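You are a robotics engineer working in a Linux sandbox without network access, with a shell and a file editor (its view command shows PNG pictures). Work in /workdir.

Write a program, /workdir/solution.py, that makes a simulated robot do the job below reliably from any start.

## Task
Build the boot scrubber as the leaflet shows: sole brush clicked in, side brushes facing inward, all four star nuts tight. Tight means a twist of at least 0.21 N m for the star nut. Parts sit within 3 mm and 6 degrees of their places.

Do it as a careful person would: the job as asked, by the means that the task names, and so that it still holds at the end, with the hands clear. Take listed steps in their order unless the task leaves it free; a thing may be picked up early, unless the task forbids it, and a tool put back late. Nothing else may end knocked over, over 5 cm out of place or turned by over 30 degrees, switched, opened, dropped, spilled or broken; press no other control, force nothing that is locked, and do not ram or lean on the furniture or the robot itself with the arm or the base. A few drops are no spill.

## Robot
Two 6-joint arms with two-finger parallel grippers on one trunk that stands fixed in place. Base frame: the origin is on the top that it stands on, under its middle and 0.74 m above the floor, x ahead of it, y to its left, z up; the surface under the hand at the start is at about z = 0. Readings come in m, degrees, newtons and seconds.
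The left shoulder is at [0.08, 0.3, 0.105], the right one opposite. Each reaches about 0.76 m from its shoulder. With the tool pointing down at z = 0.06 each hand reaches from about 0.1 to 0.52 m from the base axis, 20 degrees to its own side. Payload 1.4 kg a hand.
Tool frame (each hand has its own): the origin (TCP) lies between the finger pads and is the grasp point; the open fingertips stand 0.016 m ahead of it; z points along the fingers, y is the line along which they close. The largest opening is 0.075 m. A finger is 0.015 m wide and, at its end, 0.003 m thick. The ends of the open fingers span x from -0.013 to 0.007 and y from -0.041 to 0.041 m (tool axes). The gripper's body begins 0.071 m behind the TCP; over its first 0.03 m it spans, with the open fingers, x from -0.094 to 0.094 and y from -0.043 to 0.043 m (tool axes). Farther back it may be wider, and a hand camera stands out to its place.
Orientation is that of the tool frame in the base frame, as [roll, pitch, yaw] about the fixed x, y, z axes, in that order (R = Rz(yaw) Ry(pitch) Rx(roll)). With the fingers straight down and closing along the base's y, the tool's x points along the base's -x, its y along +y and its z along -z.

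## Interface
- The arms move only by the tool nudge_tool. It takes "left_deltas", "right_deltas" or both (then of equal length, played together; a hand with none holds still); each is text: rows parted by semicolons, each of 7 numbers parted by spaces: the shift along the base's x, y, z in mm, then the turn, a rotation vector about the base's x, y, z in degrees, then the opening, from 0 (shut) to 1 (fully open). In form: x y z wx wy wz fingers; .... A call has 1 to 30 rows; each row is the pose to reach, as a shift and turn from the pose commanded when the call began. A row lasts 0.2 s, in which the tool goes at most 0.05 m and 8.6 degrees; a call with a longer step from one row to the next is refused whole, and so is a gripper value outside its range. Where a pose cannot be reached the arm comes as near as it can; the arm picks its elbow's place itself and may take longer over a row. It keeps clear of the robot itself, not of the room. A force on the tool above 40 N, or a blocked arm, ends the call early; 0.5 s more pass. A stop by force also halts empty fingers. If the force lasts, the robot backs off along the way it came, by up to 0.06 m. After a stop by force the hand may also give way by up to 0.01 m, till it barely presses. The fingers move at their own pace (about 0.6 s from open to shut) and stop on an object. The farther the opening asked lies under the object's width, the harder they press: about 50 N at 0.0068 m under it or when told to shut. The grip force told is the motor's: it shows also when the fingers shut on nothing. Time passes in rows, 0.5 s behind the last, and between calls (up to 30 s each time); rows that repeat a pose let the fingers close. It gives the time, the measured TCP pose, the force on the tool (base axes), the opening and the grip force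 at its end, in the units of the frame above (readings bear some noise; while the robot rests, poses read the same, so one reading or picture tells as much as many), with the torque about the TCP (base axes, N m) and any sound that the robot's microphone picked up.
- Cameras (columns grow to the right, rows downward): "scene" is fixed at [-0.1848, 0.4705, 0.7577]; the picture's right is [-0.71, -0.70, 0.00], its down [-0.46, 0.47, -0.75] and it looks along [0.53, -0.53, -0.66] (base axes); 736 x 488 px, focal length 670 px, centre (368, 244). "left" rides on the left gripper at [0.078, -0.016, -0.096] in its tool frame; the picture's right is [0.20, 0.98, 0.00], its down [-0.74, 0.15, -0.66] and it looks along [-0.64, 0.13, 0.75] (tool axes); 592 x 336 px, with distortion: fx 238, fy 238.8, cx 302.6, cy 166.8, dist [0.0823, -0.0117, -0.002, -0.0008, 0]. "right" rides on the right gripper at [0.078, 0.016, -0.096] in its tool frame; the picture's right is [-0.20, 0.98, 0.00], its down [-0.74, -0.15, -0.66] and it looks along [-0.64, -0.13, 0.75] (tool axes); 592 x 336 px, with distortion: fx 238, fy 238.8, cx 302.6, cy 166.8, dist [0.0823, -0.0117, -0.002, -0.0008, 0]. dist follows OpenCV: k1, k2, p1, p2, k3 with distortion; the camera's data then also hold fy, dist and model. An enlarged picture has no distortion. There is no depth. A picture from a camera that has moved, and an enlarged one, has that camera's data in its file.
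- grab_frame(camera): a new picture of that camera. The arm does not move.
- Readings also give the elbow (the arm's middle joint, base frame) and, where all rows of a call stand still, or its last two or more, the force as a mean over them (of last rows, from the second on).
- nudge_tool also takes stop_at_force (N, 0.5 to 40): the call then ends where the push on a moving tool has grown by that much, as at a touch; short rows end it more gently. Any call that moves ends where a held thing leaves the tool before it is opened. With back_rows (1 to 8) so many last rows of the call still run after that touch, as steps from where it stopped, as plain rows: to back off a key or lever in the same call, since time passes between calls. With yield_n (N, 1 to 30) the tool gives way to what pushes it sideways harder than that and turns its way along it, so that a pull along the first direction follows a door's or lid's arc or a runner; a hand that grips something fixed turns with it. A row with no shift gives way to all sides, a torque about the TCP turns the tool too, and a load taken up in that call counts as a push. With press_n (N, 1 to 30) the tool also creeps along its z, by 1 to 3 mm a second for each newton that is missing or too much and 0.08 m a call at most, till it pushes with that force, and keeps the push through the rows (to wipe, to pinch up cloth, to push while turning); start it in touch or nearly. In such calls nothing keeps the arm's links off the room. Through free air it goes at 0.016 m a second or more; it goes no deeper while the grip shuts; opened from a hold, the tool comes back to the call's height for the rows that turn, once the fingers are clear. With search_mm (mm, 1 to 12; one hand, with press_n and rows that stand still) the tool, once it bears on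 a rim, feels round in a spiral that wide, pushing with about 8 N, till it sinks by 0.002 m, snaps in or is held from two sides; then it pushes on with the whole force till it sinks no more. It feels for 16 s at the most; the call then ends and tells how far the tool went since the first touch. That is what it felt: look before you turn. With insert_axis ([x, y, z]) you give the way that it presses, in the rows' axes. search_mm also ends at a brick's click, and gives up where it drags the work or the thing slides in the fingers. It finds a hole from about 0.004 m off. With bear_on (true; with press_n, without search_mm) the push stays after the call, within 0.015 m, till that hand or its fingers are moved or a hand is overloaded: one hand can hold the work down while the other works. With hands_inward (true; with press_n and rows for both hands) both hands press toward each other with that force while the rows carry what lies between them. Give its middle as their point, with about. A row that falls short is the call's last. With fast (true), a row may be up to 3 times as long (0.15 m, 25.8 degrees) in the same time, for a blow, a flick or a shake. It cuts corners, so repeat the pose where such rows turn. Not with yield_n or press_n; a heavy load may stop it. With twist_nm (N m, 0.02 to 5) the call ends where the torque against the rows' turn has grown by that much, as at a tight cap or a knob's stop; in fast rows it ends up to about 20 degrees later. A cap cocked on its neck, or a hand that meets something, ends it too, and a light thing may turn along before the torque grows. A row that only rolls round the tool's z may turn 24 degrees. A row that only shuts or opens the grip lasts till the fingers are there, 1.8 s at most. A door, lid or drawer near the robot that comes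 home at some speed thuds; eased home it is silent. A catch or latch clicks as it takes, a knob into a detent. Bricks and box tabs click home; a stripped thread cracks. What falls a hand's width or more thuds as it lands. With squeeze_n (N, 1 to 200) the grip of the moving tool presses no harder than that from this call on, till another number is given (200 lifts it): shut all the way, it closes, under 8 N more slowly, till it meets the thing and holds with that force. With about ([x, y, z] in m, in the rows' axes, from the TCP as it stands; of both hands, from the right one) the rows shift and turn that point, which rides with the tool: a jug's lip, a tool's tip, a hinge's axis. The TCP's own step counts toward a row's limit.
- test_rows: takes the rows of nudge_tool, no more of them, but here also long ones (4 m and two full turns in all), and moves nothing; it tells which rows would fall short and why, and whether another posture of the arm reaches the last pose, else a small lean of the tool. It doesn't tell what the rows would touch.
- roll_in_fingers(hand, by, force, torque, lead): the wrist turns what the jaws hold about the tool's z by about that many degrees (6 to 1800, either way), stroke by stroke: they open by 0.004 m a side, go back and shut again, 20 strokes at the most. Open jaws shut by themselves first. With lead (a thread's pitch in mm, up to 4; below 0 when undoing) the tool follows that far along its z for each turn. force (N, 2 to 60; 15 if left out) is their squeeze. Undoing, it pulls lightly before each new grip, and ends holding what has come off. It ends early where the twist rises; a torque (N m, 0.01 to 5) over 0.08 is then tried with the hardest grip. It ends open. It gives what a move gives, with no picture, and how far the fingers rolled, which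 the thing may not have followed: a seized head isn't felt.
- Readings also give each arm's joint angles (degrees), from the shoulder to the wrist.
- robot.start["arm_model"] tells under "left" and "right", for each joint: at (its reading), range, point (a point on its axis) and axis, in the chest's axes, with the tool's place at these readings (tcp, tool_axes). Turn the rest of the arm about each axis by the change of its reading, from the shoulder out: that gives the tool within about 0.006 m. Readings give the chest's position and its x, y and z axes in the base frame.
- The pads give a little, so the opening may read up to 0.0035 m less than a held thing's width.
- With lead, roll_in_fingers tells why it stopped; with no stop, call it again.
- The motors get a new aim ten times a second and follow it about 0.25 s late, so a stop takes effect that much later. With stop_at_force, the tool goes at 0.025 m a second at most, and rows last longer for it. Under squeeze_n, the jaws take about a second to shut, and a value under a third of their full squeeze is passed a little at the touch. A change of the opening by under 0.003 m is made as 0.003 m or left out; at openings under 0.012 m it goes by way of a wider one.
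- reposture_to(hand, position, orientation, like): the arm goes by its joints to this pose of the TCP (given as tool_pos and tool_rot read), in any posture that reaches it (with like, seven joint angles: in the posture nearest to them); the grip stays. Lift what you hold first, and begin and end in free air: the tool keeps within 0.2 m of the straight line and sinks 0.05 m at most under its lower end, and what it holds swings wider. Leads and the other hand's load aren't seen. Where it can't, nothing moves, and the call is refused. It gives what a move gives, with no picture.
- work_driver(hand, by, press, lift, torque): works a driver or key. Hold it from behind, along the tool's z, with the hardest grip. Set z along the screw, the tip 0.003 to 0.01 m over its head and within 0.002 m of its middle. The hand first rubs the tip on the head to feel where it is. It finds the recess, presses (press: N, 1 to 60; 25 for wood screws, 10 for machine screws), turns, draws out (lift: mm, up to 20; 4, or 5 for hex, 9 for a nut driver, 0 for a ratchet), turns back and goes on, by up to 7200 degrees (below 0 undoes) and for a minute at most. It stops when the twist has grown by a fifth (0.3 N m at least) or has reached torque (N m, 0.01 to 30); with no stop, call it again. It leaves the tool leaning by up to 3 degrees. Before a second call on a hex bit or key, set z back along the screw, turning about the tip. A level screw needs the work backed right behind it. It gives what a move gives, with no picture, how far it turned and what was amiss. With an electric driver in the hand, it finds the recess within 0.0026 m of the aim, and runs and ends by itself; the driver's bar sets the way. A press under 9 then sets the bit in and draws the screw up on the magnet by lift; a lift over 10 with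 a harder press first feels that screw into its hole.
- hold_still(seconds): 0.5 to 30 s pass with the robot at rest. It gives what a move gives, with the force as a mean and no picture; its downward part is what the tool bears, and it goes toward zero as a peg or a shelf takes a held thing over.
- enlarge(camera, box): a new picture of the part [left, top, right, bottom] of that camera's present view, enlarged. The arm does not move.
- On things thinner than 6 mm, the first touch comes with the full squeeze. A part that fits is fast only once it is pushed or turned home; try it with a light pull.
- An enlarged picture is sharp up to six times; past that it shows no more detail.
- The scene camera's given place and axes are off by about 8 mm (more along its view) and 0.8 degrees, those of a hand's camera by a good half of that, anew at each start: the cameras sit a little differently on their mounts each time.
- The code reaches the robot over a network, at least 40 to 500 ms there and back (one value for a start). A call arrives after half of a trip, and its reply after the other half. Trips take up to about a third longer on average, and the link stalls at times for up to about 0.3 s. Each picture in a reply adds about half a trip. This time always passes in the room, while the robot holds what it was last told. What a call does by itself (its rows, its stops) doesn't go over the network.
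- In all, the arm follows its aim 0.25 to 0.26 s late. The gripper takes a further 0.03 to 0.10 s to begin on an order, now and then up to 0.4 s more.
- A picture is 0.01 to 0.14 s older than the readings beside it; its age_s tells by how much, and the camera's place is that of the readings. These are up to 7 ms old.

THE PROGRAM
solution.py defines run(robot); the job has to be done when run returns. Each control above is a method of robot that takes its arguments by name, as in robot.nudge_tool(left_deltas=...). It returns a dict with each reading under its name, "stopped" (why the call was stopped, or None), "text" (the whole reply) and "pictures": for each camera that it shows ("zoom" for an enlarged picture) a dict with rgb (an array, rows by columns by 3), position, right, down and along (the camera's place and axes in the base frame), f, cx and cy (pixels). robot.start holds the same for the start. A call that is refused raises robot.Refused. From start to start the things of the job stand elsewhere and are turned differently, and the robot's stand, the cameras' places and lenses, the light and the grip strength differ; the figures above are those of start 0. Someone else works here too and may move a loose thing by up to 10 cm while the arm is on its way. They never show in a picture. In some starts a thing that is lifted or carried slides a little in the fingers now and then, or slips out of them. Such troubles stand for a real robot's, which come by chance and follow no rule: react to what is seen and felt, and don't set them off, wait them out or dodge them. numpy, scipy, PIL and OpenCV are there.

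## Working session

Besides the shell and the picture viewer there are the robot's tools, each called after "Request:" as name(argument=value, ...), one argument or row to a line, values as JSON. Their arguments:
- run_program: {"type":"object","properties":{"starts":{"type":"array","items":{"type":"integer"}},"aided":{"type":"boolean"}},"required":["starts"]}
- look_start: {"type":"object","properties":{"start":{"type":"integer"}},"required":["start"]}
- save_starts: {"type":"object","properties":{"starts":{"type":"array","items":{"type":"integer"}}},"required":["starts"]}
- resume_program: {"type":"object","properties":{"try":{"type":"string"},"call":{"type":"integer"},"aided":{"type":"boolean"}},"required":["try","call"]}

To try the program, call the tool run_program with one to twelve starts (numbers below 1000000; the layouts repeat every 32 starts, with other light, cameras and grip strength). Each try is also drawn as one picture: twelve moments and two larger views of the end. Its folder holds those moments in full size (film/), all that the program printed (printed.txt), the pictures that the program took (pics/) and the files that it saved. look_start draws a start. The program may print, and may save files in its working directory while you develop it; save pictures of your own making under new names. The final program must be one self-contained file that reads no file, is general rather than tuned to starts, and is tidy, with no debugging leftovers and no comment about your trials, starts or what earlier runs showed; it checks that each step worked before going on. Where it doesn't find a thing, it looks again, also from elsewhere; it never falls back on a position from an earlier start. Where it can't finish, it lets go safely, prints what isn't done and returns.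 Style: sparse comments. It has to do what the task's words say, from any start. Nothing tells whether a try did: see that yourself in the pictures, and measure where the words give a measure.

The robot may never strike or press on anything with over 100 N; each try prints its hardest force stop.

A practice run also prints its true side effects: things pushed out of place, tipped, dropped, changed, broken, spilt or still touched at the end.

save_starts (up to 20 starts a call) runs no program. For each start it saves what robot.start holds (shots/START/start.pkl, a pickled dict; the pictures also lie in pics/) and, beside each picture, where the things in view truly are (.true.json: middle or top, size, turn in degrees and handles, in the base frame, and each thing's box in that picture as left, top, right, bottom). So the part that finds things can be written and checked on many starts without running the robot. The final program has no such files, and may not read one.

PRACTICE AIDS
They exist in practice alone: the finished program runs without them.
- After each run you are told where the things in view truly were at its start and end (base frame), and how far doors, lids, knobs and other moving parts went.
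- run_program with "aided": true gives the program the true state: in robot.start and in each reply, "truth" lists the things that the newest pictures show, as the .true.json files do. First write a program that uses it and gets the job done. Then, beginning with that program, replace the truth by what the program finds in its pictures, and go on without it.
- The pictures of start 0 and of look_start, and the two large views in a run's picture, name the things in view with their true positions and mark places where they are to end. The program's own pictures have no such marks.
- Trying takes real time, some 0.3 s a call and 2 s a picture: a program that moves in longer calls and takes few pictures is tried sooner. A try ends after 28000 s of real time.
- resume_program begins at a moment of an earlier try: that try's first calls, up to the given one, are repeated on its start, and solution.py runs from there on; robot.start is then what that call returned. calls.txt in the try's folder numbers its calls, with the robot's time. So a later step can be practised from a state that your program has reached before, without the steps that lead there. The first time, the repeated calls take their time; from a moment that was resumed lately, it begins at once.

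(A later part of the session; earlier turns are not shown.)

```bash
cd /workdir && cat src/g_survey.py
```

```text
# ---------------------------------------------------------------- finding things

CELL = 0.003
GRID = np.stack(np.meshgrid(np.arange(300) * CELL, np.arange(-260, 260) * CELL, indexing="ij"), -1)


def level(z, every=1):
    xy = GRID[every // 2::every, every // 2::every]
    return np.dstack([xy, np.full(xy.shape[:2], z)])


def sightliness(view, points, hides=(), enough=700):
    """How well a view shows these points, from 0 to 1."""
    P = points.reshape(-1, 3)
    Pc = apply(inv(view.T), P)
    ok = (Pc[:, 2] > 0.03) & view.inside(view.pixels(Pc))
    ok[ok] = ~hidden(view, P[ok], [*view.hides, *hides])
    far = np.linalg.norm(Pc, axis=1)
    worth = np.minimum(view.f[0] / far / enough, 1) ** 2 * ramp((view.T[2, 3] - P[:, 2]) / far, 0.2, 0.6)
    return (ok * worth).reshape(points.shape[:-1])


def plan_view(views, z, feature, hides=()):
    """The mean of a picture feature over the grid at height z (one, or one for each place), and how well each place is seen."""
    total, weight = np.zeros((2, *GRID.shape[:2]), np.float32)
    P = level(z)
    for view in views:
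        w = cv2.resize(sightliness(view, P[2::4, 2::4], hides), GRID.shape[1::-1])
        total += w * feature(view, view.project(P))
        weight += w
    return total / (weight + 1e-6), weight


def greenness(view, uv):
    return sample(view.maps()[1][..., GREEN], uv)


def darkness(view, uv):
    return cv2.blur(blackness(view, uv) * (1 - sample(view.maps()[1][..., WOOD], uv)), (3, 3))


def boredness(view, uv):
    """How much each place looks like a dark hole in a bright ring."""
    light = sample(view.maps()[0], uv).sum(2)
    rim = cv2.erode(light, np.uint8([[0, 1, 1, 1, 0], [1, 0, 0, 0, 1], [1, 0, 0, 0, 1], [1, 0, 0, 0, 1], [0, 1, 1, 1, 0]]))
    return cv2.GaussianBlur(cv2.dilate(ramp((rim - light) / (rim + 60), 0.04, 0.3), np.ones((5, 5))), (0, 0), 1)


def sheen(view, uv, raised):
    """How much each place looks like bare metal: by its colour on other things, by its shading on the table."""
    light, neutral = sample(view.maps()[0], uv).mean(2), 1 - sample(view.maps()[1], uv)
    shading = np.abs(light - cv2.medianBlur(np.uint8(light.clip(0, 255)), 13)) / (light / 2 + 60)
    return np.where(raised, neutral[..., DARK], ramp(shading, 0.03, 0.15)) * neutral[..., GREEN] * neutral[..., WOOD]


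def peaks(score, count, spacing, floor):
    score = score.copy()
    for _ in range(count):
        i, j = np.unravel_index(score.argmax(), score.shape)
        if score[i, j] < floor:
            return
        cv2.circle(score, (int(j), int(i)), int(spacing / CELL), -1, -1)
        yield i, j


def rectangles(plan, half, count, floor=0.1):
    """The poses at which a rectangle covers most of a plan view and leaves its rim bare."""
    n = int(np.hypot(*half) / CELL) + 6
    xy = np.stack(np.meshgrid(*[np.arange(-n, n + 1) * CELL] * 2, indexing="ij"), -1)
    yaws, scores = np.arange(0, np.pi, np.pi / 60), []
    for yaw in yaws:
        out = (np.abs(xy @ rz(yaw)[:2, :2]) - half).max(2)
        inner, rim = out < 0, (out > 0.003) & (out < 0.015)
        scores.append(cv2.filter2D(plan.astype(np.float32), -1, inner / inner.sum() - rim / rim.sum()))
    best = np.argmax(scores, 0)
    return [pose(rz(yaws[best[at]]), [*GRID[at], 0]) for at in peaks(np.max(scores, 0), count, 0.5 * max(half), floor)]


def around(point, size):
    return point + np.vstack([np.eye(3), -np.eye(3)]) * size


def scatter(radius, spacing):
    """Points that fill a disc evenly."""
    k = np.arange(int(np.pi * (radius / spacing) ** 2))
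    return np.c_[np.cos(k * 2.4), np.sin(k * 2.4)] * spacing * np.sqrt(k / np.pi)[:, None]


def resting(kind, R, at):
    """A part's pose with this rotation, its middle over a point and its lowest corner at that point's height."""
    shape = SHAPES[kind]
    return pose(R, [*(at[:2] - (R @ shape.middle)[:2]), at[2] - (shape.corners @ R[2]).min()])


def rests(kind, at, tilts):
    """The poses in which a small part can lie at a point."""
    return [resting(kind, rz(yaw * DEG) @ ry(-tilt * DEG) @ rz(spin * DEG), at) for tilt in tilts
            for yaw in (range(0, 360 if kind == "nut" else 180, 30) if tilt % 180 else [0])
            for spin in ((0, 17, 34) if kind == "nut" else [0])]


def levelled(kind, T):
    """A part's pose set level, if it leans by a few degrees only."""
    up, middle = T[:3, np.abs(T[2, :3]).argmax()], SHAPES[kind].middle
    axis = np.cross(up, UP) * np.sign(up[2])
    R = rot(axis) @ T[:3, :3] if np.linalg.norm(axis) < (5 if kind in ROUND else 2) * DEG else T[:3, :3]
    return pose(R, apply(T, middle) - R @ middle)


def spread_about(T, middle, sizes):
    """A spread, given in the room's axes about a thing's middle, in the thing's own frame."""
    A = adjoint(inv(T) @ pose(None, apply(T, middle)))
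    return A @ np.diag(np.square(sizes)) @ A.T


def extremes(kind, T):
    """Points round the middle and the ends of a thing at pose T."""
    return np.vstack([around(apply(T, SHAPES[kind].middle + longest(kind) * u), 0.012) for u in (-0.45, 0, 0.45)])


def footprint(thing, P, grow=0.0):
    """Which points lie in a thing's box, as seen from above."""
    turn = rz(np.arctan2(*thing.T[1::-1, np.abs(thing.T[2, :2]).argmin()]))
    corners, Q = (apply(thing.T, thing.shape.corners) @ turn)[:, :2], (P @ turn)[..., :2]
    return ((Q > corners.min(0) - grow) & (Q < corners.max(0) + grow)).all(-1)


def best_of(options, choose=max):
    return choose(options, key=lambda option: option[0])


LARGE = {
    "board": (woodiness, 0.008, (0.21, 0.0275)),
    "sole brush": (blackness, 0.032, (0.023, 0.06)),
    "side brush": (woodiness, 0.025, (0.026, 0.088)),
    "stand": (woodiness, 0.008, (0.065, 0.03)),
}
PLAIN = {"board": 0.62, "sole brush": 0.57, "side brush": 0.72, "stand": 0.6, "scraper bar": 0.55, "nut": 0.68, "sleeve": 0.64}
NARROWING = [0.02, 0.012, 0.008, 0.005, 0.003, 0.002, 0.001, 0.001]
HOLDERS = ("board", "stand")
TILTS = {"sleeve": (0, 90), "nut": (0, 44, 90, 180)}
COUNT = {"board": 1, "sole brush": 1, "side brush": 2, "stand": 1, "scraper bar": 1, "nut": 4, "sleeve": 4}


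class Survey(Cell):
    def best_views(self, points, count, skip=()):
        solids = self.solids(skip)
        worth = [sightliness(view, points, solids, 1500).mean() for view in self.views]
        views = [self.views[k] for k in np.argsort(worth)[::-1] if worth[k] > 0.01]
        scene = [view for view in views if view.name == "scene"]
        return [view for view in views if view not in scene[1:]][:count]

    def judge(self, kind, poses, views, sizes, reaches, skip=()):
        """The pose that the views bear out best, after fitting, as (support, pose)."""
        shape, hides, best = SHAPES[kind], self.solids(skip), (0.0, poses[0])
        for T in poses:
            fits = []
            for view in views:
                fits.append(Fit([view], shape, T, spread_about(T, shape.middle, sizes), reaches, hides))
                if len(fits) == 2 and np.mean([fit.support for fit in fits]) < best[0] - 0.15:
                    break
            support = np.array([fit.support for fit in fits])
            if fits and np.sort(support)[len(fits) // 4:].mean() > best[0]:
                weights = [fit.support ** 4 * np.linalg.inv(fit.cov + np.eye(6) * 0.001 ** 2) for fit in fits]
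                x = np.linalg.solve(sum(weights), sum(W @ fit.x for W, fit in zip(weights, fits)))
                best = np.sort(support)[len(fits) // 4:].mean(), T @ twist(x)
        return best

    def all_of(self, kind):
        return [t for t in self.things if t.kind == kind]

    def missing(self, kind):
        return COUNT[kind] - len(self.all_of(kind))

    def free_seats(self, kind):
        taken = [t.seat for t in self.all_of(kind)]
        return [k for k in range(len(SEATS[kind])) if k not in taken]

    def bearers(self):
        """The things on which a small part can lie."""
        return [t for t in self.standing() if t.kind in ("frame", *HOLDERS) or "brush" in t.kind and t.seat is not None]

    def ground(self, P):
        """The height at which a small part would lie under these points."""
        z = np.zeros(P.shape[:-1])
        for t in self.bearers():
            Q = apply(inv(t.T), P)[..., :2]
            for box in t.shape.boxes[np.ptp(t.shape.boxes, axis=1)[:, :2].min(1) > 0.022]:
                z = np.maximum(z, apply(t.T, box)[:, 2].max() * ((Q > box[0, :2] + 0.002) & (Q < box[1, :2] - 0.002)).all(-1))
        return z

    def under(self, point):
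        return np.r_[point[:2], self.ground(np.r_[point[:2], 0])]

    def vacant(self, grow, bearers=()):
        """Where on the grid something not yet known can be."""
        P = level(0)
        free = ramp(self.in_reach(P), 0, 0.1)
        for t in set(self.standing()) - set(bearers):
            free *= ~footprint(t, P, grow)
        mounts = (np.abs(np.abs(GRID) - [0.06, 0.3]) < [0.048, 0.11]).all(2)
        return free * ~mounts * (np.linalg.norm(GRID, axis=2) > 0.055 + grow)

    def judge_large(self, kind, poses, views=None):
        models = [kind] + ["stand and bar"] * (kind == "stand" and self.missing("scraper bar"))
        args = poses, views or self.best_views(extremes(kind, poses[0]), 5), [0.012, 0.012, 0.002, 0.01, 0.01, 0.06]
        return best_of(self.judge(model, *args, [0.015, 0.01, 0.006, 0.003, 0.002, 0.001]) for model in models)

    def large_candidates(self, kind):
        feature, z, half = LARGE[kind]
        plan, weight = plan_view(self.views, z, feature, self.solids())
        places = rectangles(plan ** 2 * ramp(weight, 0, 0.2) * self.vacant(0), half, 12)
        if kind != "side brush":
            return [self.judge_large(kind, [T]) for T in places]
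        return [self.judge_large(kind, [T @ mm(x, 0, 0, turn) for x in (-10, 10) for turn in (0, 180)]) for T in places]

    def taken(self, kind, T):
        """Whether a known thing is where a part at pose T would be."""
        shape = SHAPES[kind]
        core = np.r_[apply(T, shape.middle), min(0.005, (shape.high - shape.middle).min() - 0.0035)]
        return any(t.shape.gap(t.T, core[None]) < 0 for t in self.standing() if t.kind != "board")

    def adopt(self, kind, found, need):
        for support, T in sorted(found, key=lambda f: -f[0]):
            if support > need and self.missing(kind) and not self.taken(kind, T):
                self.things.append(Thing(kind, levelled(kind, T)))
                self.searches[kind], self.examined[kind] = 0, []

    def tie_views(self):
        """Refines the calibration all over the table, with the large things as landmarks."""
        marks = {t: self.cal.new_landmark(t.T) for t in self.things if t.kind in LARGE}
        shown = [(sightliness(view, apply(t.T, t.shape.corners[::2]) + UP * 0.002, self.solids([t])).mean(), view, t)
                 for view in self.views for t in marks]
        for worth, view, thing in sorted(shown, key=lambda s: -s[0]):
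            if worth > 0.15:
                self.place_view(view)
                self.sight_landmark(view, thing, marks[thing], 0.55)
        for thing, mark in [(self.frame, 0), *marks.items()]:
            thing.T = self.cal.place(mark)
        for view in self.views:
            self.place_view(view)
        self.cal.settle()

    def find_leaflet(self, anyhow):
        """The leaflet stands behind the board, before the wall. If it isn't seen, all that room is kept clear of."""
        for board in self.all_of("board"):
            B = board.T @ pose(rz(np.pi * (board.T[:3, 1] @ board.T[:3, 3] < 0)))
            views = self.best_views(around(apply(B, [-0.14, 0.095, 0.02]), 0.012), 6)
            for turn in (0, 7, -7):
                support, T = self.judge("leaflet", [B @ mm(-x, 95, 0, turn) for x in range(-20, 300, 35)], views,
                                        [0.02, 0.02, 0.002, 0.01, 0.01, 0.06], [0.03, 0.02, 0.012, 0.008, 0.004, 0.003])
                if support > 0.45:
                    T = best_fit(np.outer(np.arange(-0.15, 0.16, 0.015), np.eye(6)[0]), self.views, SHAPES["leaflet's sides"], T,
                                 [0.2, 0.004, 0.002, 0.01, 0.005, 0.02], [0.012, 0.006, 0.003], self.solids()).T
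                    back = apply(inv(B) @ T, SHAPES["leaflet"].corners)[:, 1].max()
                    self.things += [Thing("leaflet", T), Thing("wall", B @ pose(None, [0, back, 0]))]
                    return True
            self.things += [Thing("wall", B @ mm(0, 55, 0))] * anyhow
            return anyhow

    def spots(self, z, feature):
        """Where a small part may be, by a picture feature at this height over the ground."""
        bearers = [t for t in self.bearers() if feature is not darkness or t.kind != "sole brush"]
        plan, weight = plan_view(self.views, z + self.ground(level(0)), feature, self.solids())
        plan *= weight / (weight + 0.3) * self.vacant(0.008, bearers)
        plan = cv2.GaussianBlur(plan, (0, 0), 2) - cv2.GaussianBlur(plan, (0, 0), 9)
        return [self.under(GRID[at]) for at in peaks(plan, 12, 0.02, 0.07)]

    def judge_small(self, kind, poses):
        views = self.best_views(extremes(kind, poses[0]), 4)
        return self.judge(kind, poses, views, [0.007, 0.007, 0.002, 0.04, 0.04, 0.25], [0.009, 0.006, 0.003, 0.002, 0.001])

    def at_rest(self, kind, T):
        """How well a pose suits a part that lies on what is known, neither in it nor afloat, from 0 to 1."""
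        gap = min(apply(T, SHAPES[kind].corners)[:, 2].min(), self.room(kind, T))
        printed = any(t.shape.gap(t.T, placed(T, BALLS[kind])) < 0.008 for t in self.all_of("leaflet"))
        return ramp(gap, -0.012, -0.003) * ramp(gap, 0.03, 0.005) * (not printed)

    def judge_freely(self, kind, T, views):
        """Judges a part's rough pose, and that pose rolled onto its other sides."""
        shape, hides = SHAPES[kind], self.solids()
        rolls = [rot(unit(longest(kind)) * k * np.pi / 2) for k in range(4 if "brush" in kind else 1)]
        poses = [T @ pose(R, shape.middle - R @ shape.middle) for R in rolls]
        fits = [Fit(views, shape, T, spread_about(T, shape.middle, [0.006] * 3 + [0.15] * 3), NARROWING[2:-1], hides) for T in poses]
        poses = [fit.T for fit in sorted(fits, key=lambda fit: fit.support)[-2:]]
        support, T = self.judge(kind, poses, views, [0.002] * 3 + [0.015] * 3, NARROWING[4:])
        return support * self.at_rest(kind, T), T

    def tumbled(self, kind, near, spread, close=()):
        """The likely poses of a part that may lie any way up near a point."""
        def best(points, count):
            return [masked(view, self.standing(), points.mean(0)) for view in [*close, *self.best_views(points, count - len(close))]]

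        poses = rummage(kind, near, spread, best(around(near, spread + 0.01), 6), self.rng)
        return [self.judge_freely(kind, T, best(extremes(kind, T), 5)) for T in poses]

    def strays(self, kind):
        """The likely poses of a lost long part, each time farther round the place where it was last."""
        self.searches[kind] = min(self.searches[kind] + 1, 4)
        places = self.last_seen.get(kind, self.frame.middle())[:2] + scatter(0.1 * self.searches[kind], 0.16)
        return [found for xy in places for found in self.tumbled(kind, np.r_[xy, 0.02], 0.08)]

    def candidates(self, kind):
        """The likely poses of a kind of thing, each with its support in the pictures so far."""
        if kind in LARGE:
            return self.large_candidates(kind)
        if kind == "scraper bar":
            return [self.judge_large(kind, [stand.T @ mm(0, 0, 8.5)]) for stand in self.all_of("stand")]
        spots = self.spots(0.011, darkness) if kind == "nut" else self.spots(0.037, boredness)
        return [self.judge_small(kind, rests(kind, at, [0])) for at in spots]

    def lying_sleeves(self):
        ground = self.ground(level(0))
        plan, weight = plan_view(self.views, 0.009 + ground, partial(sheen, raised=ground > 0), self.solids())
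        plan *= weight / (weight + 0.3) * np.where(ground > 0, self.vacant(0.004, self.bearers()), self.vacant(0.01))
        plan = cv2.morphologyEx(cv2.GaussianBlur(plan, (0, 0), 0.8), cv2.MORPH_OPEN, np.ones((4, 4)))
        spots = peaks(cv2.GaussianBlur(plan, (0, 0), 2) - 2 * cv2.GaussianBlur(plan, (0, 0), 12), 9, 0.03, 0.05)
        return [best_of(self.tumbled("sleeve", np.r_[GRID[at], ground[at] + 0.009], 0.008)) for at in spots]

    def examine(self, kind, T):
        """Has a close look at a doubtful find; gives its support and pose."""
        shape = SHAPES[kind]
        middle = apply(T, shape.middle)
        views = self.close_looks(middle, np.linalg.norm(shape.high - shape.middle) + 0.018)
        if kind in ROUND:
            args = views, [0.007, 0.007, 0.004, 0.15, 0.15, 0.25], [0.009, 0.006, 0.003, 0.002, 0.001]
            return self.judge(kind, [self.judge(kind, [T] + rests(kind, self.under(middle), TILTS[kind]), *args)[1]], *args)
        shifts = np.outer((0, -0.12, 0.12, -0.24, 0.24), longest(kind))
        turned = [np.eye(4)] + [mm(x, 0, 0, 180) for x in (0, -28) if kind == "side brush"]
        support, T = self.judge_large(kind, [T @ pose(None, d) @ S for S in turned for d in shifts], views)
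        if kind not in LONG or support > PLAIN[kind]:
            return support, T
        return best_of([(support, T), *self.tumbled(kind, middle, 0.02, views)])

    def find(self, kind, trust=True):
        """Takes what is plain to see, then examines the other likely places."""
        found = self.candidates(kind)
        self.adopt(kind, found, PLAIN[kind] if trust else 1)
        if self.missing(kind):
            found += self.lying_sleeves() if kind == "sleeve" else self.strays(kind) if kind in LONG else []
        found = [(support, T) for support, T in found if support > 0.3 and not self.taken(kind, T)]
        found.sort(key=lambda f: sum(0.08 for T in self.examined[kind] if apart(T, f[1])[0] < 0.04) - f[0])
        for _, T in found[:self.missing(kind) + 2]:
            if self.missing(kind) and not self.taken(kind, T):
                self.examined[kind].append(T)
                self.adopt(kind, [self.examine(kind, T)], PLAIN[kind] - 0.15)

    def close_looks(self, point, size, skip=()):
        """Enlarged pictures of a spot, from the sides that show it best."""
        options, views, solids = [], [], self.solids(skip)
        for arm in self.arms.values():
            lens, heading = self.lens[arm.hand], bearing(arm.hand, point)
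            for q, lens.T in self.viewpoints(arm, 40, (heading - 0.8, heading + 0.8)):
                lens.hides = arm.shapes(q, arm.width)[:3]
                options.append((sightliness(lens, around(point, size / 2), solids, 2000).mean(), unit(lens.T[:3, 3] - point), arm, q))
        while options and len(views) < 3:
            worth, side, arm, q = options.pop(int(np.argmax([option[0] for option in options])))
            if worth < 0.003:
                break
            self.park(self.other(arm))
            if self.visit(arm, q):
                views.append(self.look(arm.hand, around(point, size)))
                options = [(w * min(np.linalg.norm(s - side), 0.7), s, *rest) for w, s, *rest in options]
        return views

    def find_frame(self, view):
        plan, weight = plan_view([view], PLATE / 1000, greenness)
        places = rectangles(np.where(weight > 0.01, plan, 0.3), (0.122, 0.114), 1, 0.3)
        if not places:
            return False
        if view.name == "scene":
            view = self.look("scene", around(places[0][:3, 3], 0.17))
        spread = [0.02, 0.02, 0.012, 0.02, 0.02, 0.1] if view.name == "scene" else [0.03, 0.03, 0.03, 0.06, 0.06, 0.15]
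        fits = [Fit([view], self.outline(self.frame)[0], places[0] @ S, spread, NARROWING) for S in turns(4)]
        second, best = sorted(fits, key=lambda fit: fit.support)[-2:]
        if best.support < max(0.4, second.support + 0.08):
            return False
        self.move_frame(view, best)
        return True

    def move_frame(self, view, fit):
        self.cal.loosen(0.05, fit.T)
        self.cal.add(view.name, view.q, inv(view.T) @ fit.T, fit.info)
        self.place_frame()

    def frame_stays(self):
        """Whether the scene camera shows the frame about where it was."""
        self.cal.loosen(0.003)
        return self.sight_frame(self.look("scene", around(self.frame.T[:3, 3], 0.2)), 0.4) is not None

    def follow_frame(self):
        """Finds the frame again after it has been moved."""
        if self.frame_stays():
            return
        view, shape = self.look("scene", around(self.frame.T[:3, 3], 0.26)), self.outline(self.frame)[0]
        args = [view], shape, self.frame.T, [0.2, 0.2, 0.001, 0.003, 0.003, 1]
        starts = [[*at, 0, 0, 0, yaw] for at in scatter(0.11, 0.03) for yaw in np.arange(-2, 3) * 0.25]
        rough = sorted((Fit(*args, [0.02, 0.012, 0.006], start=x) for x in starts), key=lambda fit: fit.support)
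        fit = best_fit([fit.x for fit in rough[-12:]], *args, NARROWING[1:])
        self.move_frame(view, fit) if fit.support > 0.45 else self.locate_frame()

    def locate_frame(self):
        if self.find_frame(self.look("scene")):
            return
        for heading in (0.8, 0.3, 1.1, -0.1):
            for arm in self.arms.values():
                self.park(self.other(arm))
                if self.visit(arm, self.hub(arm, -arm.side * heading, 0, 0.24, 0.2)):
                    if self.find_frame(self.views[-1]) or self.find_frame(self.look("scene")):
                        return
        raise Failed("the frame isn't to be seen")

    def overview(self):
        """Keeps enlarged pictures of the scene camera's whole view."""
        self.views = [view for view in self.views if view.name != "scene"]
        for row in range(3):
            for column in range(3):
                box = (np.array([column, row, column, row]) * 0.3 + [0, 0, 0.4, 0.4]) * np.tile(self.lens["scene"].size, 2)
                self.lens["scene"].T = self.cal.camera("scene")[0]
                uv = self.lens["scene"].project(level(0, 10)[self.in_reach(level(0, 10)) > 0.2])
                if ((uv > box[:2]) & (uv < box[2:])).all(1).sum() > 25:
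                    self.views.append(self.look("scene", box=box))

    def in_reach(self, P):
        """How likely it is that a part lies at these points."""
        r = np.min([np.linalg.norm(P[..., :2] - BASE[h][:2], axis=-1) for h in HANDS], 0)
        return ramp(r, 0.82, 0.55) * ramp(r, 0.08, 0.12) * ramp(np.abs(P[..., 1]), 0.78, 0.55) * ramp(P[..., 0], 0, 0.12)

    def cover(self, arm, count, near=None):
        """Looks where the pictures so far show the least."""
        P, lens, solids = level(0.015, 8).reshape(-1, 3), self.lens[arm.hand], self.solids()
        wanted = self.in_reach(P) if near is None else np.exp(-((P - near)[:, :2] ** 2).sum(1) / 0.14 ** 2)
        enough = wanted.sum() * 0.002
        for t in self.standing():
            Q = apply(inv(t.T), P)
            wanted *= (np.maximum(t.shape.low - Q, Q - t.shape.high)[:, :2].max(1) > 0) | (t.kind == "board")
        wanted *= np.exp(-sum(sightliness(view, P, solids) for view in self.views))
        options = []
        for q, lens.T in self.viewpoints(arm, 80, sorted(np.array([-1.4, 1.2]) * arm.side)):
            lens.hides = arm.shapes(q, arm.width)[:3]
            options.append((q, sightliness(lens, P)))
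        for _ in range(min(count, len(options))):
            q, seen = options.pop(int(np.argmax([seen @ wanted / (3 + np.abs(q - arm.aim).max()) for q, seen in options])))
            if seen @ wanted > enough and self.visit(arm, q):
                wanted *= np.exp(-(seen + sightliness(self.views[-1], P, solids)) / 2)
        self.park(arm)

    def find_parts(self, kinds=COUNT, trust=True):
        for kind in kinds:
            if self.missing(kind):
                self.find(kind, trust)

    def find_seated(self):
        """A small part that is missing may be on a stud."""
        for kind, lifts in (("sleeve", [0]), ("nut", [0, 0.004, 0.008])):
            for seat in self.free_seats(kind) if self.missing(kind) else ():
                place, middle = SEATS[kind][seat], SHAPES[kind].middle
                support, T = self.judge_small(kind, [self.frame.T @ shifted(place, UP * lift) for lift in lifts])
                off = apply(inv(self.frame.T @ place) @ T, middle) - middle
                if support > PLAIN[kind] - 0.1 and np.hypot(*off[:2]) < 0.004 and self.missing(kind):
                    thing = Thing(kind, T)
                    thing.seat, thing.place = seat, shifted(place, UP * np.clip(off[2], 0, lifts[-1]))
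                    self.things.append(thing)
        self.place_frame()

    def survey(self):
        """Calibrates the arms and finds everything; they stay drawn in till the wall is known."""
        for arm in self.arms.values():
            arm.sweep([self.hub(arm, arm.q[0], 0, 0.24, 0.22)])
            self.park(arm)
            self.sight_fingers(arm)
        self.locate_frame()
        for attempt in range(4):
            for arm in self.arms.values():
                self.calibrate(arm, 3)
                self.cover(arm, 3)
            self.sight_frame(self.look("scene", around(self.frame.T[:3, 3], 0.17)))
            self.overview()
            self.things = []
            self.find("board")
            if self.find_leaflet(attempt > 1):
                break
        else:
            raise Failed("the peg board isn't to be seen")
        self.leash = 1.0
        for arm in self.arms.values():
            self.calibrate(arm, 4)
            self.cover(arm, 4)
        self.find_parts(LARGE)
        self.tie_views()
        self.find_parts(["scraper bar", *ROUND])
        for _ in range(2):
            if any(map(self.missing, COUNT)):
                for arm in self.arms.values():
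                    self.cover(arm, 4)
                self.find_parts()

    def survey_again(self, near=None):
        """Looks anew, round a point or everywhere, and forgets what no longer is where it was."""
        for arm in self.arms.values():
            self.park(arm)
        self.views = []
        self.overview()
        for arm in self.arms.values():
            self.cover(arm, 6 if near is None else 4, near)
        absent = [t for t in self.standing() if t.kind in COUNT and t.seat is None and self.is_absent(t)]
        self.things = [t for t in self.things if t not in absent]
        self.find_seated()
        self.find_parts(HOLDERS, trust=False)
        self.things += [t for t in absent if t.kind in HOLDERS and self.missing(t.kind)]
        self.find_parts(trust=False)

    def is_absent(self, thing):
        views = self.best_views(extremes(thing.kind, thing.T), 3, [thing])
        support = self.judge(thing.kind, [thing.T], views, [0.004] * 3 + [0.03] * 3, [0.006, 0.003, 0.002, 0.001], [thing])[0]
        return len(views) == 3 and support < 0.35
```

```bash
cd /workdir && cat src/f_cell.py src/d_cal.py
```

```text
# ---------------------------------------------------------------- the work cell

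LEVERS = np.array([0.5, 0.45, 0.4, 0.25, 0.2, 0.1])


class Cell:
    """What is known of the room, with looking and free moves."""

    def __init__(self, robot):
        self.robot = robot
        self.cal = Calibration(robot.start)
        self.heard = []
        self.arms = {h: Arm(robot, h, self.cal, self.heard) for h in HANDS}
        self.gains = {name: grey_balance(pic["rgb"]) for name, pic in robot.start["pictures"].items()}
        self.lens = {name: View(pic, self.gains[name]) for name, pic in robot.start["pictures"].items()}
        self.frame, self.things = Thing("frame", np.eye(4)), []
        self.rng = np.random.default_rng(1)
        self.leash = 0.33
        self.views, self.mishaps, self.stops, self.acting = [], [], [], None
        self.last_seen, self.searches, self.examined = {}, defaultdict(int), defaultdict(list)

    def other(self, arm):
        return self.arms[HANDS[arm.hand == "left"]]

    def standing(self, skip=()):
        held = [arm.held for arm in self.arms.values()]
        return [t for t in [self.frame] + self.things if t not in held and t not in skip]

    def solids(self, skip=()):
        return [(t.shape, t.T) for t in self.standing(skip)]

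    def clearance(self, arm, q, opening=None, held=True, skip=(), more=(), within=0.02):
        balls = arm.balls(q, opening, held)
        P, r = balls[:, :3], balls[:, 3]
        outward = np.linalg.norm(P[:, :2] - BASE[arm.hand][:2], axis=1) + r
        least = min((P[:, 2] - r + 0.006 * (r < 0.003)).min(), self.leash + within - outward.max(),
                    GUARDED[arm.hand].gap(np.eye(4), balls[:-3], within))
        low, high = (P - r[:, None]).min(0) - within, (P + r[:, None]).max(0) + within
        for t in [*self.standing(skip), *more]:
            middle = t.middle()
            if np.linalg.norm(middle - np.clip(middle, low, high)) < np.linalg.norm(t.shape.high - t.shape.middle):
                least = min(least, t.shape.gap(t.T, balls, within))
        return least

    def room(self, kind, T):
        """The gap between a part at pose T and what stands about."""
        return min(shape.gap(S, placed(T, BALLS[kind])) for shape, S in [(FIXTURES, np.eye(4)), *self.solids()])

    def arm_gap(self, arm, q):
        A, B = arm.balls(q), self.other(arm).balls(self.other(arm).aim)
        return min(ball_gap(A, B), ball_gap(A[A[:, 3] > 0.009], B[B[:, 3] > 0.009]) - 0.03)

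    def hub(self, arm, heading, roll, radius=0.3, height=0.21):
        """Joints for a drawn-in pose above everything on the table."""
        p = BASE[arm.hand] * [1, 1, 0] + rz(heading) @ [radius, 0, height]
        q = ik(arm.hand, pose(tool_down(heading, (0.3 + 2 * (height - 0.15) + max(radius - 0.35, 0) * 1.5)), p))
        return np.r_[q[:5], roll]

    def raised(self, arm, q, by):
        T = shifted(arm.cal.tool(arm.hand, q), UP * by)
        for lean in (0, 0.15, 0.3, 0.45, 0.6):
            up = arm.cal.joints(arm.hand, pose(rz(q[0]) @ ry(-lean) @ rz(-q[0]) @ T[:3, :3], T[:3, 3]))
            if margin(up) > 1:
                return up
        return q

    def route(self, arm, goal, room):
        ends = [(fk(arm.hand, q), min(self.clearance(arm, q, within=room), self.arm_gap(arm, q))) for q in (arm.aim, goal)]
        known = {}

        def free(a, b):
            key = (a.tobytes(), b.tobytes())
            if key not in known:
                n = int(np.abs(b - a) @ LEVERS / 0.02) + 2
                known[key] = all(clear(a + (b - a) * u) for u in self.rng.permutation(n)[:, None] / n + 1 / n)
            return known[key]

        def clear(q):
            T = fk(arm.hand, q)
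            need = min(room, *(gap - 0.002 + 0.12 * apart(T, E)[0] for E, gap in ends))
            if any(np.abs(q - stop) @ LEVERS < 2.5 * need for who, stop in self.stops if who is arm):
                return False
            return self.clearance(arm, q, within=room) >= need and self.arm_gap(arm, q) >= need

        def vias(q):
            back = self.cal.joints(arm.hand, backed(self.cal.tool(arm.hand, q), 0.06))
            return [q] + [self.raised(arm, q, by) for by in (0.04, 0.08, 0.14)] + [back] * (margin(back) > 1)

        paths = [[a, b, goal] for a in vias(arm.aim) for b in vias(goal)]
        for size in ((0.38, 0.2), (0.3, 0.21), (0.24, 0.22), (0.28, 0.3)):
            hubs = [self.hub(arm, q[0], q[5], *size) for q in (arm.aim, goal)]
            paths += [[a, *hubs, b, goal] for a in vias(arm.aim) for b in vias(goal)]
        paths.sort(key=lambda path: np.abs(np.diff([arm.aim] + path, axis=0)).max(1).sum())
        for path in paths:
            legs = [(a, b) for a, b in zip([arm.aim] + path, path) if np.abs(a - b).max() > 1e-9]
            if all(free(a, b) for a, b in legs):
                return [b for _, b in legs]
        return None

    def travel(self, arm, goal, room=0.018):
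        """Moves through free air to joints or to a tool pose."""
        goal = arm.joints(goal) if goal.ndim == 2 else goal
        path = self.route(arm, goal, room)
        if path is None and not self.other(arm).held and not self.parked(self.other(arm)):
            self.park(self.other(arm))
            path = self.route(arm, goal, room)
        if path is None:
            path = self.route(arm, goal, room / 3)
        if path is None:
            raise Failed("no free way for the %s arm" % arm.hand)
        self.take(arm, path)

    def take(self, arm, path):
        """Follows a route; a place where that ends early is kept clear of from then on."""
        try:
            if path:
                arm.sweep(path)
        except Failed:
            if not arm.slipped():
                self.stops.append((arm, arm.q))
                self.get_clear(arm)
            raise

    def get_clear(self, arm, first=()):
        """Moves a hand a few centimetres: to one of the first poses, or else where it has most room."""
        def room(T):
            qs = [self.cal.joints(arm.hand, between(arm.aimed(), T, u)) for u in (0.3, 0.6, 1)]
            if min(map(margin, qs)) < 0:
                return -np.inf
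            return sum(min(self.clearance(arm, q, within=0.06), self.arm_gap(arm, q)) for q in qs)

        others = [shifted(arm.aimed(), 0.04 * unit([*xy, z])) for xy in ring(1, 8) for z in (0, 1)] + [shifted(arm.aimed(), UP * 0.04)]
        for T in [*first, *sorted(others, key=room)[:-6:-1]]:
            with suppress(Failed):
                arm.glide(T, 0.008)
                return arm.resync() if apart(arm.tool(), T)[0] > 0.007 else None

    def rest(self, arm):
        return self.hub(arm, arm.side * 1.4, 0, 0.27, 0.22)

    def parked(self, arm):
        return np.abs(arm.aim - self.rest(arm)).max() < 0.02

    def park(self, arm):
        for _ in range(3):
            path = self.route(arm, self.rest(arm), 0.018) or self.route(arm, self.rest(arm), 0.006)
            if path is None and not self.parked(arm):
                self.get_clear(arm)
                continue
            with suppress(Failed):
                return self.take(arm, path)

    def look(self, name, points=None, box=None):
        """A picture with the calibrated pose; enlarged to a box, or so as to show the given points."""
        arm, lens = self.arms.get(name), self.lens[name]
        if points is not None:
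            lens.T = self.cal.camera(name, arm and arm.q)[0]
            uv = np.clip(lens.project(points), 0, lens.size)
            size = np.clip(max(np.ptp(uv, axis=0) / lens.size), 1 / 6, 1) * lens.size
            low = np.clip((uv.min(0) + uv.max(0) - size) / 2, 0, lens.size - size)
            box = *low, *(low + size)
        if box is None:
            reply = self.robot.grab_frame(camera=name)
        else:
            reply = self.robot.enlarge(camera=name, box=[int(v) for v in box])
        self.heard.append(reply.get("heard", ""))
        view = View(next(iter(reply["pictures"].values())), self.gains[name])
        view.name, view.q = name, arm and arm.sighted()
        view.arms = {h: (a.q, a.width) for h, a in self.arms.items()}
        self.place_view(view)
        self.expose(view)
        return view

    def expose(self, view):
        """Scales a picture so that the bare table always looks equally bright."""
        uv = np.stack(np.meshgrid(*[np.linspace(5, n - 6, 24) for n in view.size]), -1).reshape(-1, 2)
        P, colour = view.on_plane(uv, 0), sample(view.rgb, uv) * view.gains
        bare = (np.ptp(colour, axis=1) < 0.12 * colour.mean(1)) & (colour.mean(1) > 70) & (np.abs(P[:, :2] - [0.35, 0]) < [0.35, 0.6]).all(1)
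        bare[bare] = ~hidden(view, P[bare], view.hides + self.solids())
        if bare.sum() > 20:
            view.gains = view.gains * np.float32(160 / np.median(colour[bare]))

    def place_view(self, view):
        view.T = self.cal.camera(view.name, view.q)[0]
        view.hides = [(FIXTURES, np.eye(4))] + [s for h, state in view.arms.items() for s in self.arms[h].shapes(*state)]
        if view.name in HANDS:
            view.tool = self.cal.tool(view.name, view.q)

    def in_the_way(self, but):
        held = [(arm.held.shape, arm.tool() @ arm.in_hand) for arm in self.arms.values() if arm.held not in (None, *but)]
        return held + [(t.shape, t.T) for t in self.standing(but) if t.kind != "wall"]

    def outline(self, thing):
        """A thing's shape and what lies before it; the frame comes with the parts that are fixed on it."""
        fixed = [t for t in self.things if t.checked and t.kind != "nut"] if thing is self.frame else []
        parts = [(thing.shape, np.eye(4), 1)] + [(t.shape, t.place, 0.5 * (t.kind != "sleeve")) for t in fixed]
        return joined(parts), self.in_the_way([thing, *fixed])

    def sight_landmark(self, view, thing, mark, need):
        """Fits a landmark in a view and learns from it; gives its pose as this view has it, or None."""
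        shape, hides = self.outline(thing)
        cov = self.cal.spread(view.name, view.q, mark)
        sd = np.sqrt(np.diag(cov))
        start = np.clip(2.5 * (sd[:3].max() + 0.12 * sd[3:].max()), 0.004, 0.035)
        reaches = [r for r in (0.035, 0.025, 0.018, 0.012, 0.008, 0.005, 0.003) if r < start * 1.3] + [0.002, 0.001, 0.001]
        args = [view], shape, self.cal.place(mark), cov, reaches, hides
        fit = Fit(*args)
        if fit.support < 0.55 and start > 0.004 and fit.count > 100:
            size, axes = np.linalg.eigh(cov[:3, :3])
            steps = cov[:, :3] @ axes[:, 1:] / np.sqrt(size[1:])
            fit = max(fit, best_fit(np.vstack([ring(1.2, 6), ring(2.4, 8)]) @ steps.T, *args), key=lambda f: f.support)
        if fit.support < need:
            return None
        M = inv(view.T) @ fit.T
        measured = fit.T @ twist(np.linalg.solve(fit.info + 25 * np.eye(6), np.linalg.solve(cov, fit.x)))
        self.cal.add(view.name, view.q, inv(view.T) @ measured, fit.info, mark)
        thing.T = self.cal.place(mark)
        self.place_view(view)
        return view.T @ M

    def sight_frame(self, view, need=0.45):
        seen = self.sight_landmark(view, self.frame, 0, need)
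        self.place_frame()
        return seen

    def place_frame(self):
        self.frame.T = self.cal.place()
        for thing in self.things:
            if thing.seat is not None:
                thing.T = self.frame.T @ thing.place

    def sight_fingers(self, arm):
        return self.cal.sight_fingers(arm.hand, [View(self.robot.start["pictures"][arm.hand], self.gains[arm.hand]), self.look(arm.hand)])

    def viewpoints(self, arm, count, headings, good=lambda C: True):
        """Random joint poses above everything on the table, with their camera poses."""
        out = []
        for _ in range(8000):
            draw = self.rng.uniform
            q = self.hub(arm, draw(*headings), draw(-1.8, 1.8), draw(0.18, min(self.leash - 0.05, 0.48)), draw(0.17, 0.24))
            q[3:5] += draw(-0.4, 0.4), draw(-0.6, 0.6)
            if margin(q) < 3:
                continue
            T = self.cal.tool(arm.hand, q)
            C = T @ self.cal.eye(arm.hand)
            if T[2, 3] > 0.17 and good(C) and self.clearance(arm, q, within=0.04) > 0.035 and self.arm_gap(arm, q) > 0.03:
                out.append((q, C))
                if len(out) == count:
                    break
        return out

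    def calibrate(self, arm, wanted):
        """Shows the frame to a hand's camera from the poses that tell most about the arm."""
        middle = apply(self.frame.T, [0, 0, 0.02])

        def shows(C):
            x, y, z = apply(inv(C), middle)
            return z > 0.15 and abs(x / z) < 0.5 and -0.45 < y / z < -0.1

        def gain(q):
            M, J, noise = self.cal.expected(arm.hand, q)
            blur = np.diag([0.001] * 3 + [0.006] * 3) ** 2 * np.linalg.norm(M[:3, 3]) ** 2 + noise
            return np.linalg.slogdet(np.eye(6) + np.linalg.solve(blur, J @ self.cal.cov @ J.T))[1] - 0.8 * np.abs(q - arm.aim).max()

        heading = bearing(arm.hand, middle)
        poses, good = [q for q, _ in self.viewpoints(arm, 60, (heading - 0.7, heading + 0.7), shows)], 0
        for _ in range(min(wanted + 4, len(poses))):
            if good < wanted and self.visit(arm, poses.pop(int(np.argmax([gain(q) for q in poses])))):
                view = self.views[-1]
                corners = apply(self.frame.T, self.frame.shape.corners)
                if good and max(np.ptp(view.project(corners), axis=0) / view.size) < 0.6:
                    view = self.look(arm.hand, np.vstack([corners + 0.012, corners - 0.012]))
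                good += self.sight_frame(view) is not None
        return good

    def visit(self, arm, q):
        """Goes there and keeps a picture."""
        try:
            self.travel(arm, q, 0.03)
        except Failed:
            return False
        self.views.append(self.look(arm.hand))
        return True


# ---------------------------------------------------------------- calibration

PLAY = np.radians([-0.13, -0.04, 0, -0.03, -0.07, -0.07])
SLOP = np.radians([0.06, 0.04, 0.04, 0.07, 0.07, 0.07])


def adjoint(T):
    R, (x, y, z) = T[:3, :3], T[:3, 3]
    return np.block([[R, np.array([[0, -z, y], [z, 0, -x], [-y, x, 0]]) @ R], [np.zeros((3, 3)), R]])


def levers(q):
    fore = FORE * np.cos(q[1] + q[2] - np.pi / 2 - FORE_TILT)
    return np.array([0.264 * np.sin(q[1]) + 0.75 * fore, fore])


class Calibration:
    """The errors of the cameras and arms, from sightings of landmarks.

    Each arm has joint offsets (6), a base shift (3), a camera mount error (6), sag (2) and a base tilt (2).
    Each landmark has a place (x, y, yaw), known by its index in x; the frame's is 0.
    """

    SLOT = {"scene": 3, "left": 9, "right": 28}

    def __init__(self, start):
        self.scene = View(start["pictures"]["scene"], 1).T
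        self.mount = {h: inv(read_pose(start, h)) @ View(start["pictures"][h], 1).T for h in HANDS}
        arm = np.r_[np.radians([0.8, 0.8, 0.8, 4, 1.5, 4]), [0.011] * 3, 0.0025, 0.0025, 0.006, [0.3 * DEG] * 3,
                    0.012, 0.017, [0.25 * DEG] * 2]
        self.cov = np.diag(np.r_[0.05, 0.05, 0.2, 0.006, 0.006, 0.012, [0.6 * DEG] * 3, arm, arm] ** 2)
        self.x = np.r_[np.zeros(9), np.tile(np.r_[np.zeros(15), 0.017, 0.03, 0, -0.85 * DEG], 2)]
        self.sightings = []
        self.settle()

    def settle(self):
        """Folds the sightings so far into the prior."""
        self.mean, self.prior, self.sightings = self.x.copy(), np.linalg.inv(self.cov), []

    def new_landmark(self, place):
        self.x = np.r_[self.x, place[:2, 3], yaw_of(place)]
        self.mean = np.r_[self.mean, self.x[-3:]]
        self.cov = block_diag(self.cov, np.diag([0.008, 0.008, 0.03]) ** 2)
        self.prior = block_diag(self.prior, np.diag([2500, 2500, 100]))
        return len(self.x) - 3

    def loosen(self, spread, place=None):
        """Allows for the frame having shifted."""
        if place is not None:
            self.x[:3] = *place[:2, 3], yaw_of(place)
        self.cov[:3, :3] += np.diag([spread, spread, spread * 8]) ** 2
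        self.settle()

    def sight_fingers(self, hand, views):
        """Finds how a hand's camera sits, from its pictures of the open fingers."""
        k = slice(self.SLOT[hand] + 9, self.SLOT[hand] + 15)
        A = adjoint(self.mount[hand])
        for view in views:
            view.T, view.hides = self.mount[hand], []
        fit = best_fit([A[:, 2] * d for d in np.arange(-3, 4) * 0.006], views, FINGER_OUTLINE, np.eye(4),
                       A @ self.cov[k, k] @ A.T, [0.008, 0.005, 0.003, 0.002, 0.001, 0.001, 0.001])
        if fit.support > 0.5:
            self.mount[hand] = inv(fit.T) @ self.mount[hand]
            self.cov[k, k] = np.diag(np.r_[0.0002, 0.0002, 0.0006, [0.08 * DEG] * 3] ** 2)
            self.settle()
        return fit

    def place(self, mark=0):
        return pose(rz(self.x[mark + 2]), [*self.x[mark:mark + 2], 0])

    def errors(self, hand):
        return self.x[self.SLOT[hand]:][:19]

    def true_joints(self, hand, q):
        p = self.errors(hand)
        return q + p[:6] + np.r_[0, p[15:17] * levers(q), 0, 0, 0]

    def base(self, hand):
        p = self.errors(hand)
        R = rx(p[17]) @ ry(p[18])
        return pose(R, BASE[hand] - R @ BASE[hand] + p[6:9])

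    def chain(self, hand, q):
        """The true tool pose, joint points and joint axes at these readings."""
        B, (T, points, axes) = self.base(hand), chain(hand, self.true_joints(hand, q))
        return B @ T, apply(B, points), axes @ B[:3, :3].T

    def tool(self, hand, q):
        return self.base(hand) @ fk(hand, self.true_joints(hand, q))

    def joints(self, hand, T):
        """The readings at which the tool truly is at T."""
        q = ik(hand, inv(self.base(hand)) @ T)
        return 2 * q - self.true_joints(hand, q)

    def eye(self, hand):
        return self.mount[hand] @ twist(self.errors(hand)[9:15])

    def camera(self, name, q=None):
        """A camera's pose, how it moves with the parameters, and its unexplained spread (twists in the room)."""
        J, k = np.zeros((6, len(self.x))), self.SLOT[name]
        if name == "scene":
            C = self.scene @ twist(self.x[3:9])
            J[:, 3:9] = adjoint(C)
            return C, J, np.zeros((6, 6))
        T, points, axes = self.chain(name, q)
        C, joints = T @ self.eye(name), np.c_[np.cross(points, axes), axes].T
        foot = adjoint(pose(None, points[0]))
        J[:, k:k + 19] = np.c_[joints, foot[:, :3], adjoint(C), joints[:, 1:3] * levers(q), foot[:, 3:5]]
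        return C, J, joints * SLOP ** 2 @ joints.T

    def expected(self, name, q, mark=0):
        """A landmark's pose in a camera, how it moves with the parameters and its unexplained spread."""
        C, J, slop = self.camera(name, q)
        F = self.place(mark)
        A = adjoint(inv(F))
        J = -A @ J
        J[:2, mark:mark + 2], J[5, mark + 2] = F[:2, :2].T, 1
        rough = [0.0007] * 3 + [0.012, 0.012, 0.003] if mark else [0.00015] * 3 + [0.0007] * 3
        return inv(C) @ F, J, A @ slop @ A.T + np.diag(rough) ** 2

    def spread(self, name, q, mark=0):
        _, J, noise = self.expected(name, q, mark)
        return J @ self.cov @ J.T + noise

    def add(self, name, q, M, info, mark=0):
        self.sightings.append((name, q, mark, M, np.linalg.inv(info + np.eye(6) * 25)))
        for softness in (400, 100, 25):
            H, g = self.prior.copy(), self.prior @ (self.x - self.mean)
            for name, q, mark, M, cov in self.sightings:
                expected, J, noise = self.expected(name, q, mark)
                r, W = untwist(inv(M) @ expected), np.linalg.inv(cov + noise)
                if softness < 400 or M is not self.sightings[-1][3]:
                    W = W / (1 + r @ W @ r / softness)
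                H += J.T @ W @ J
                g += J.T @ W @ r
            self.cov = np.linalg.inv(H)
            self.x = self.x - self.cov @ g
```

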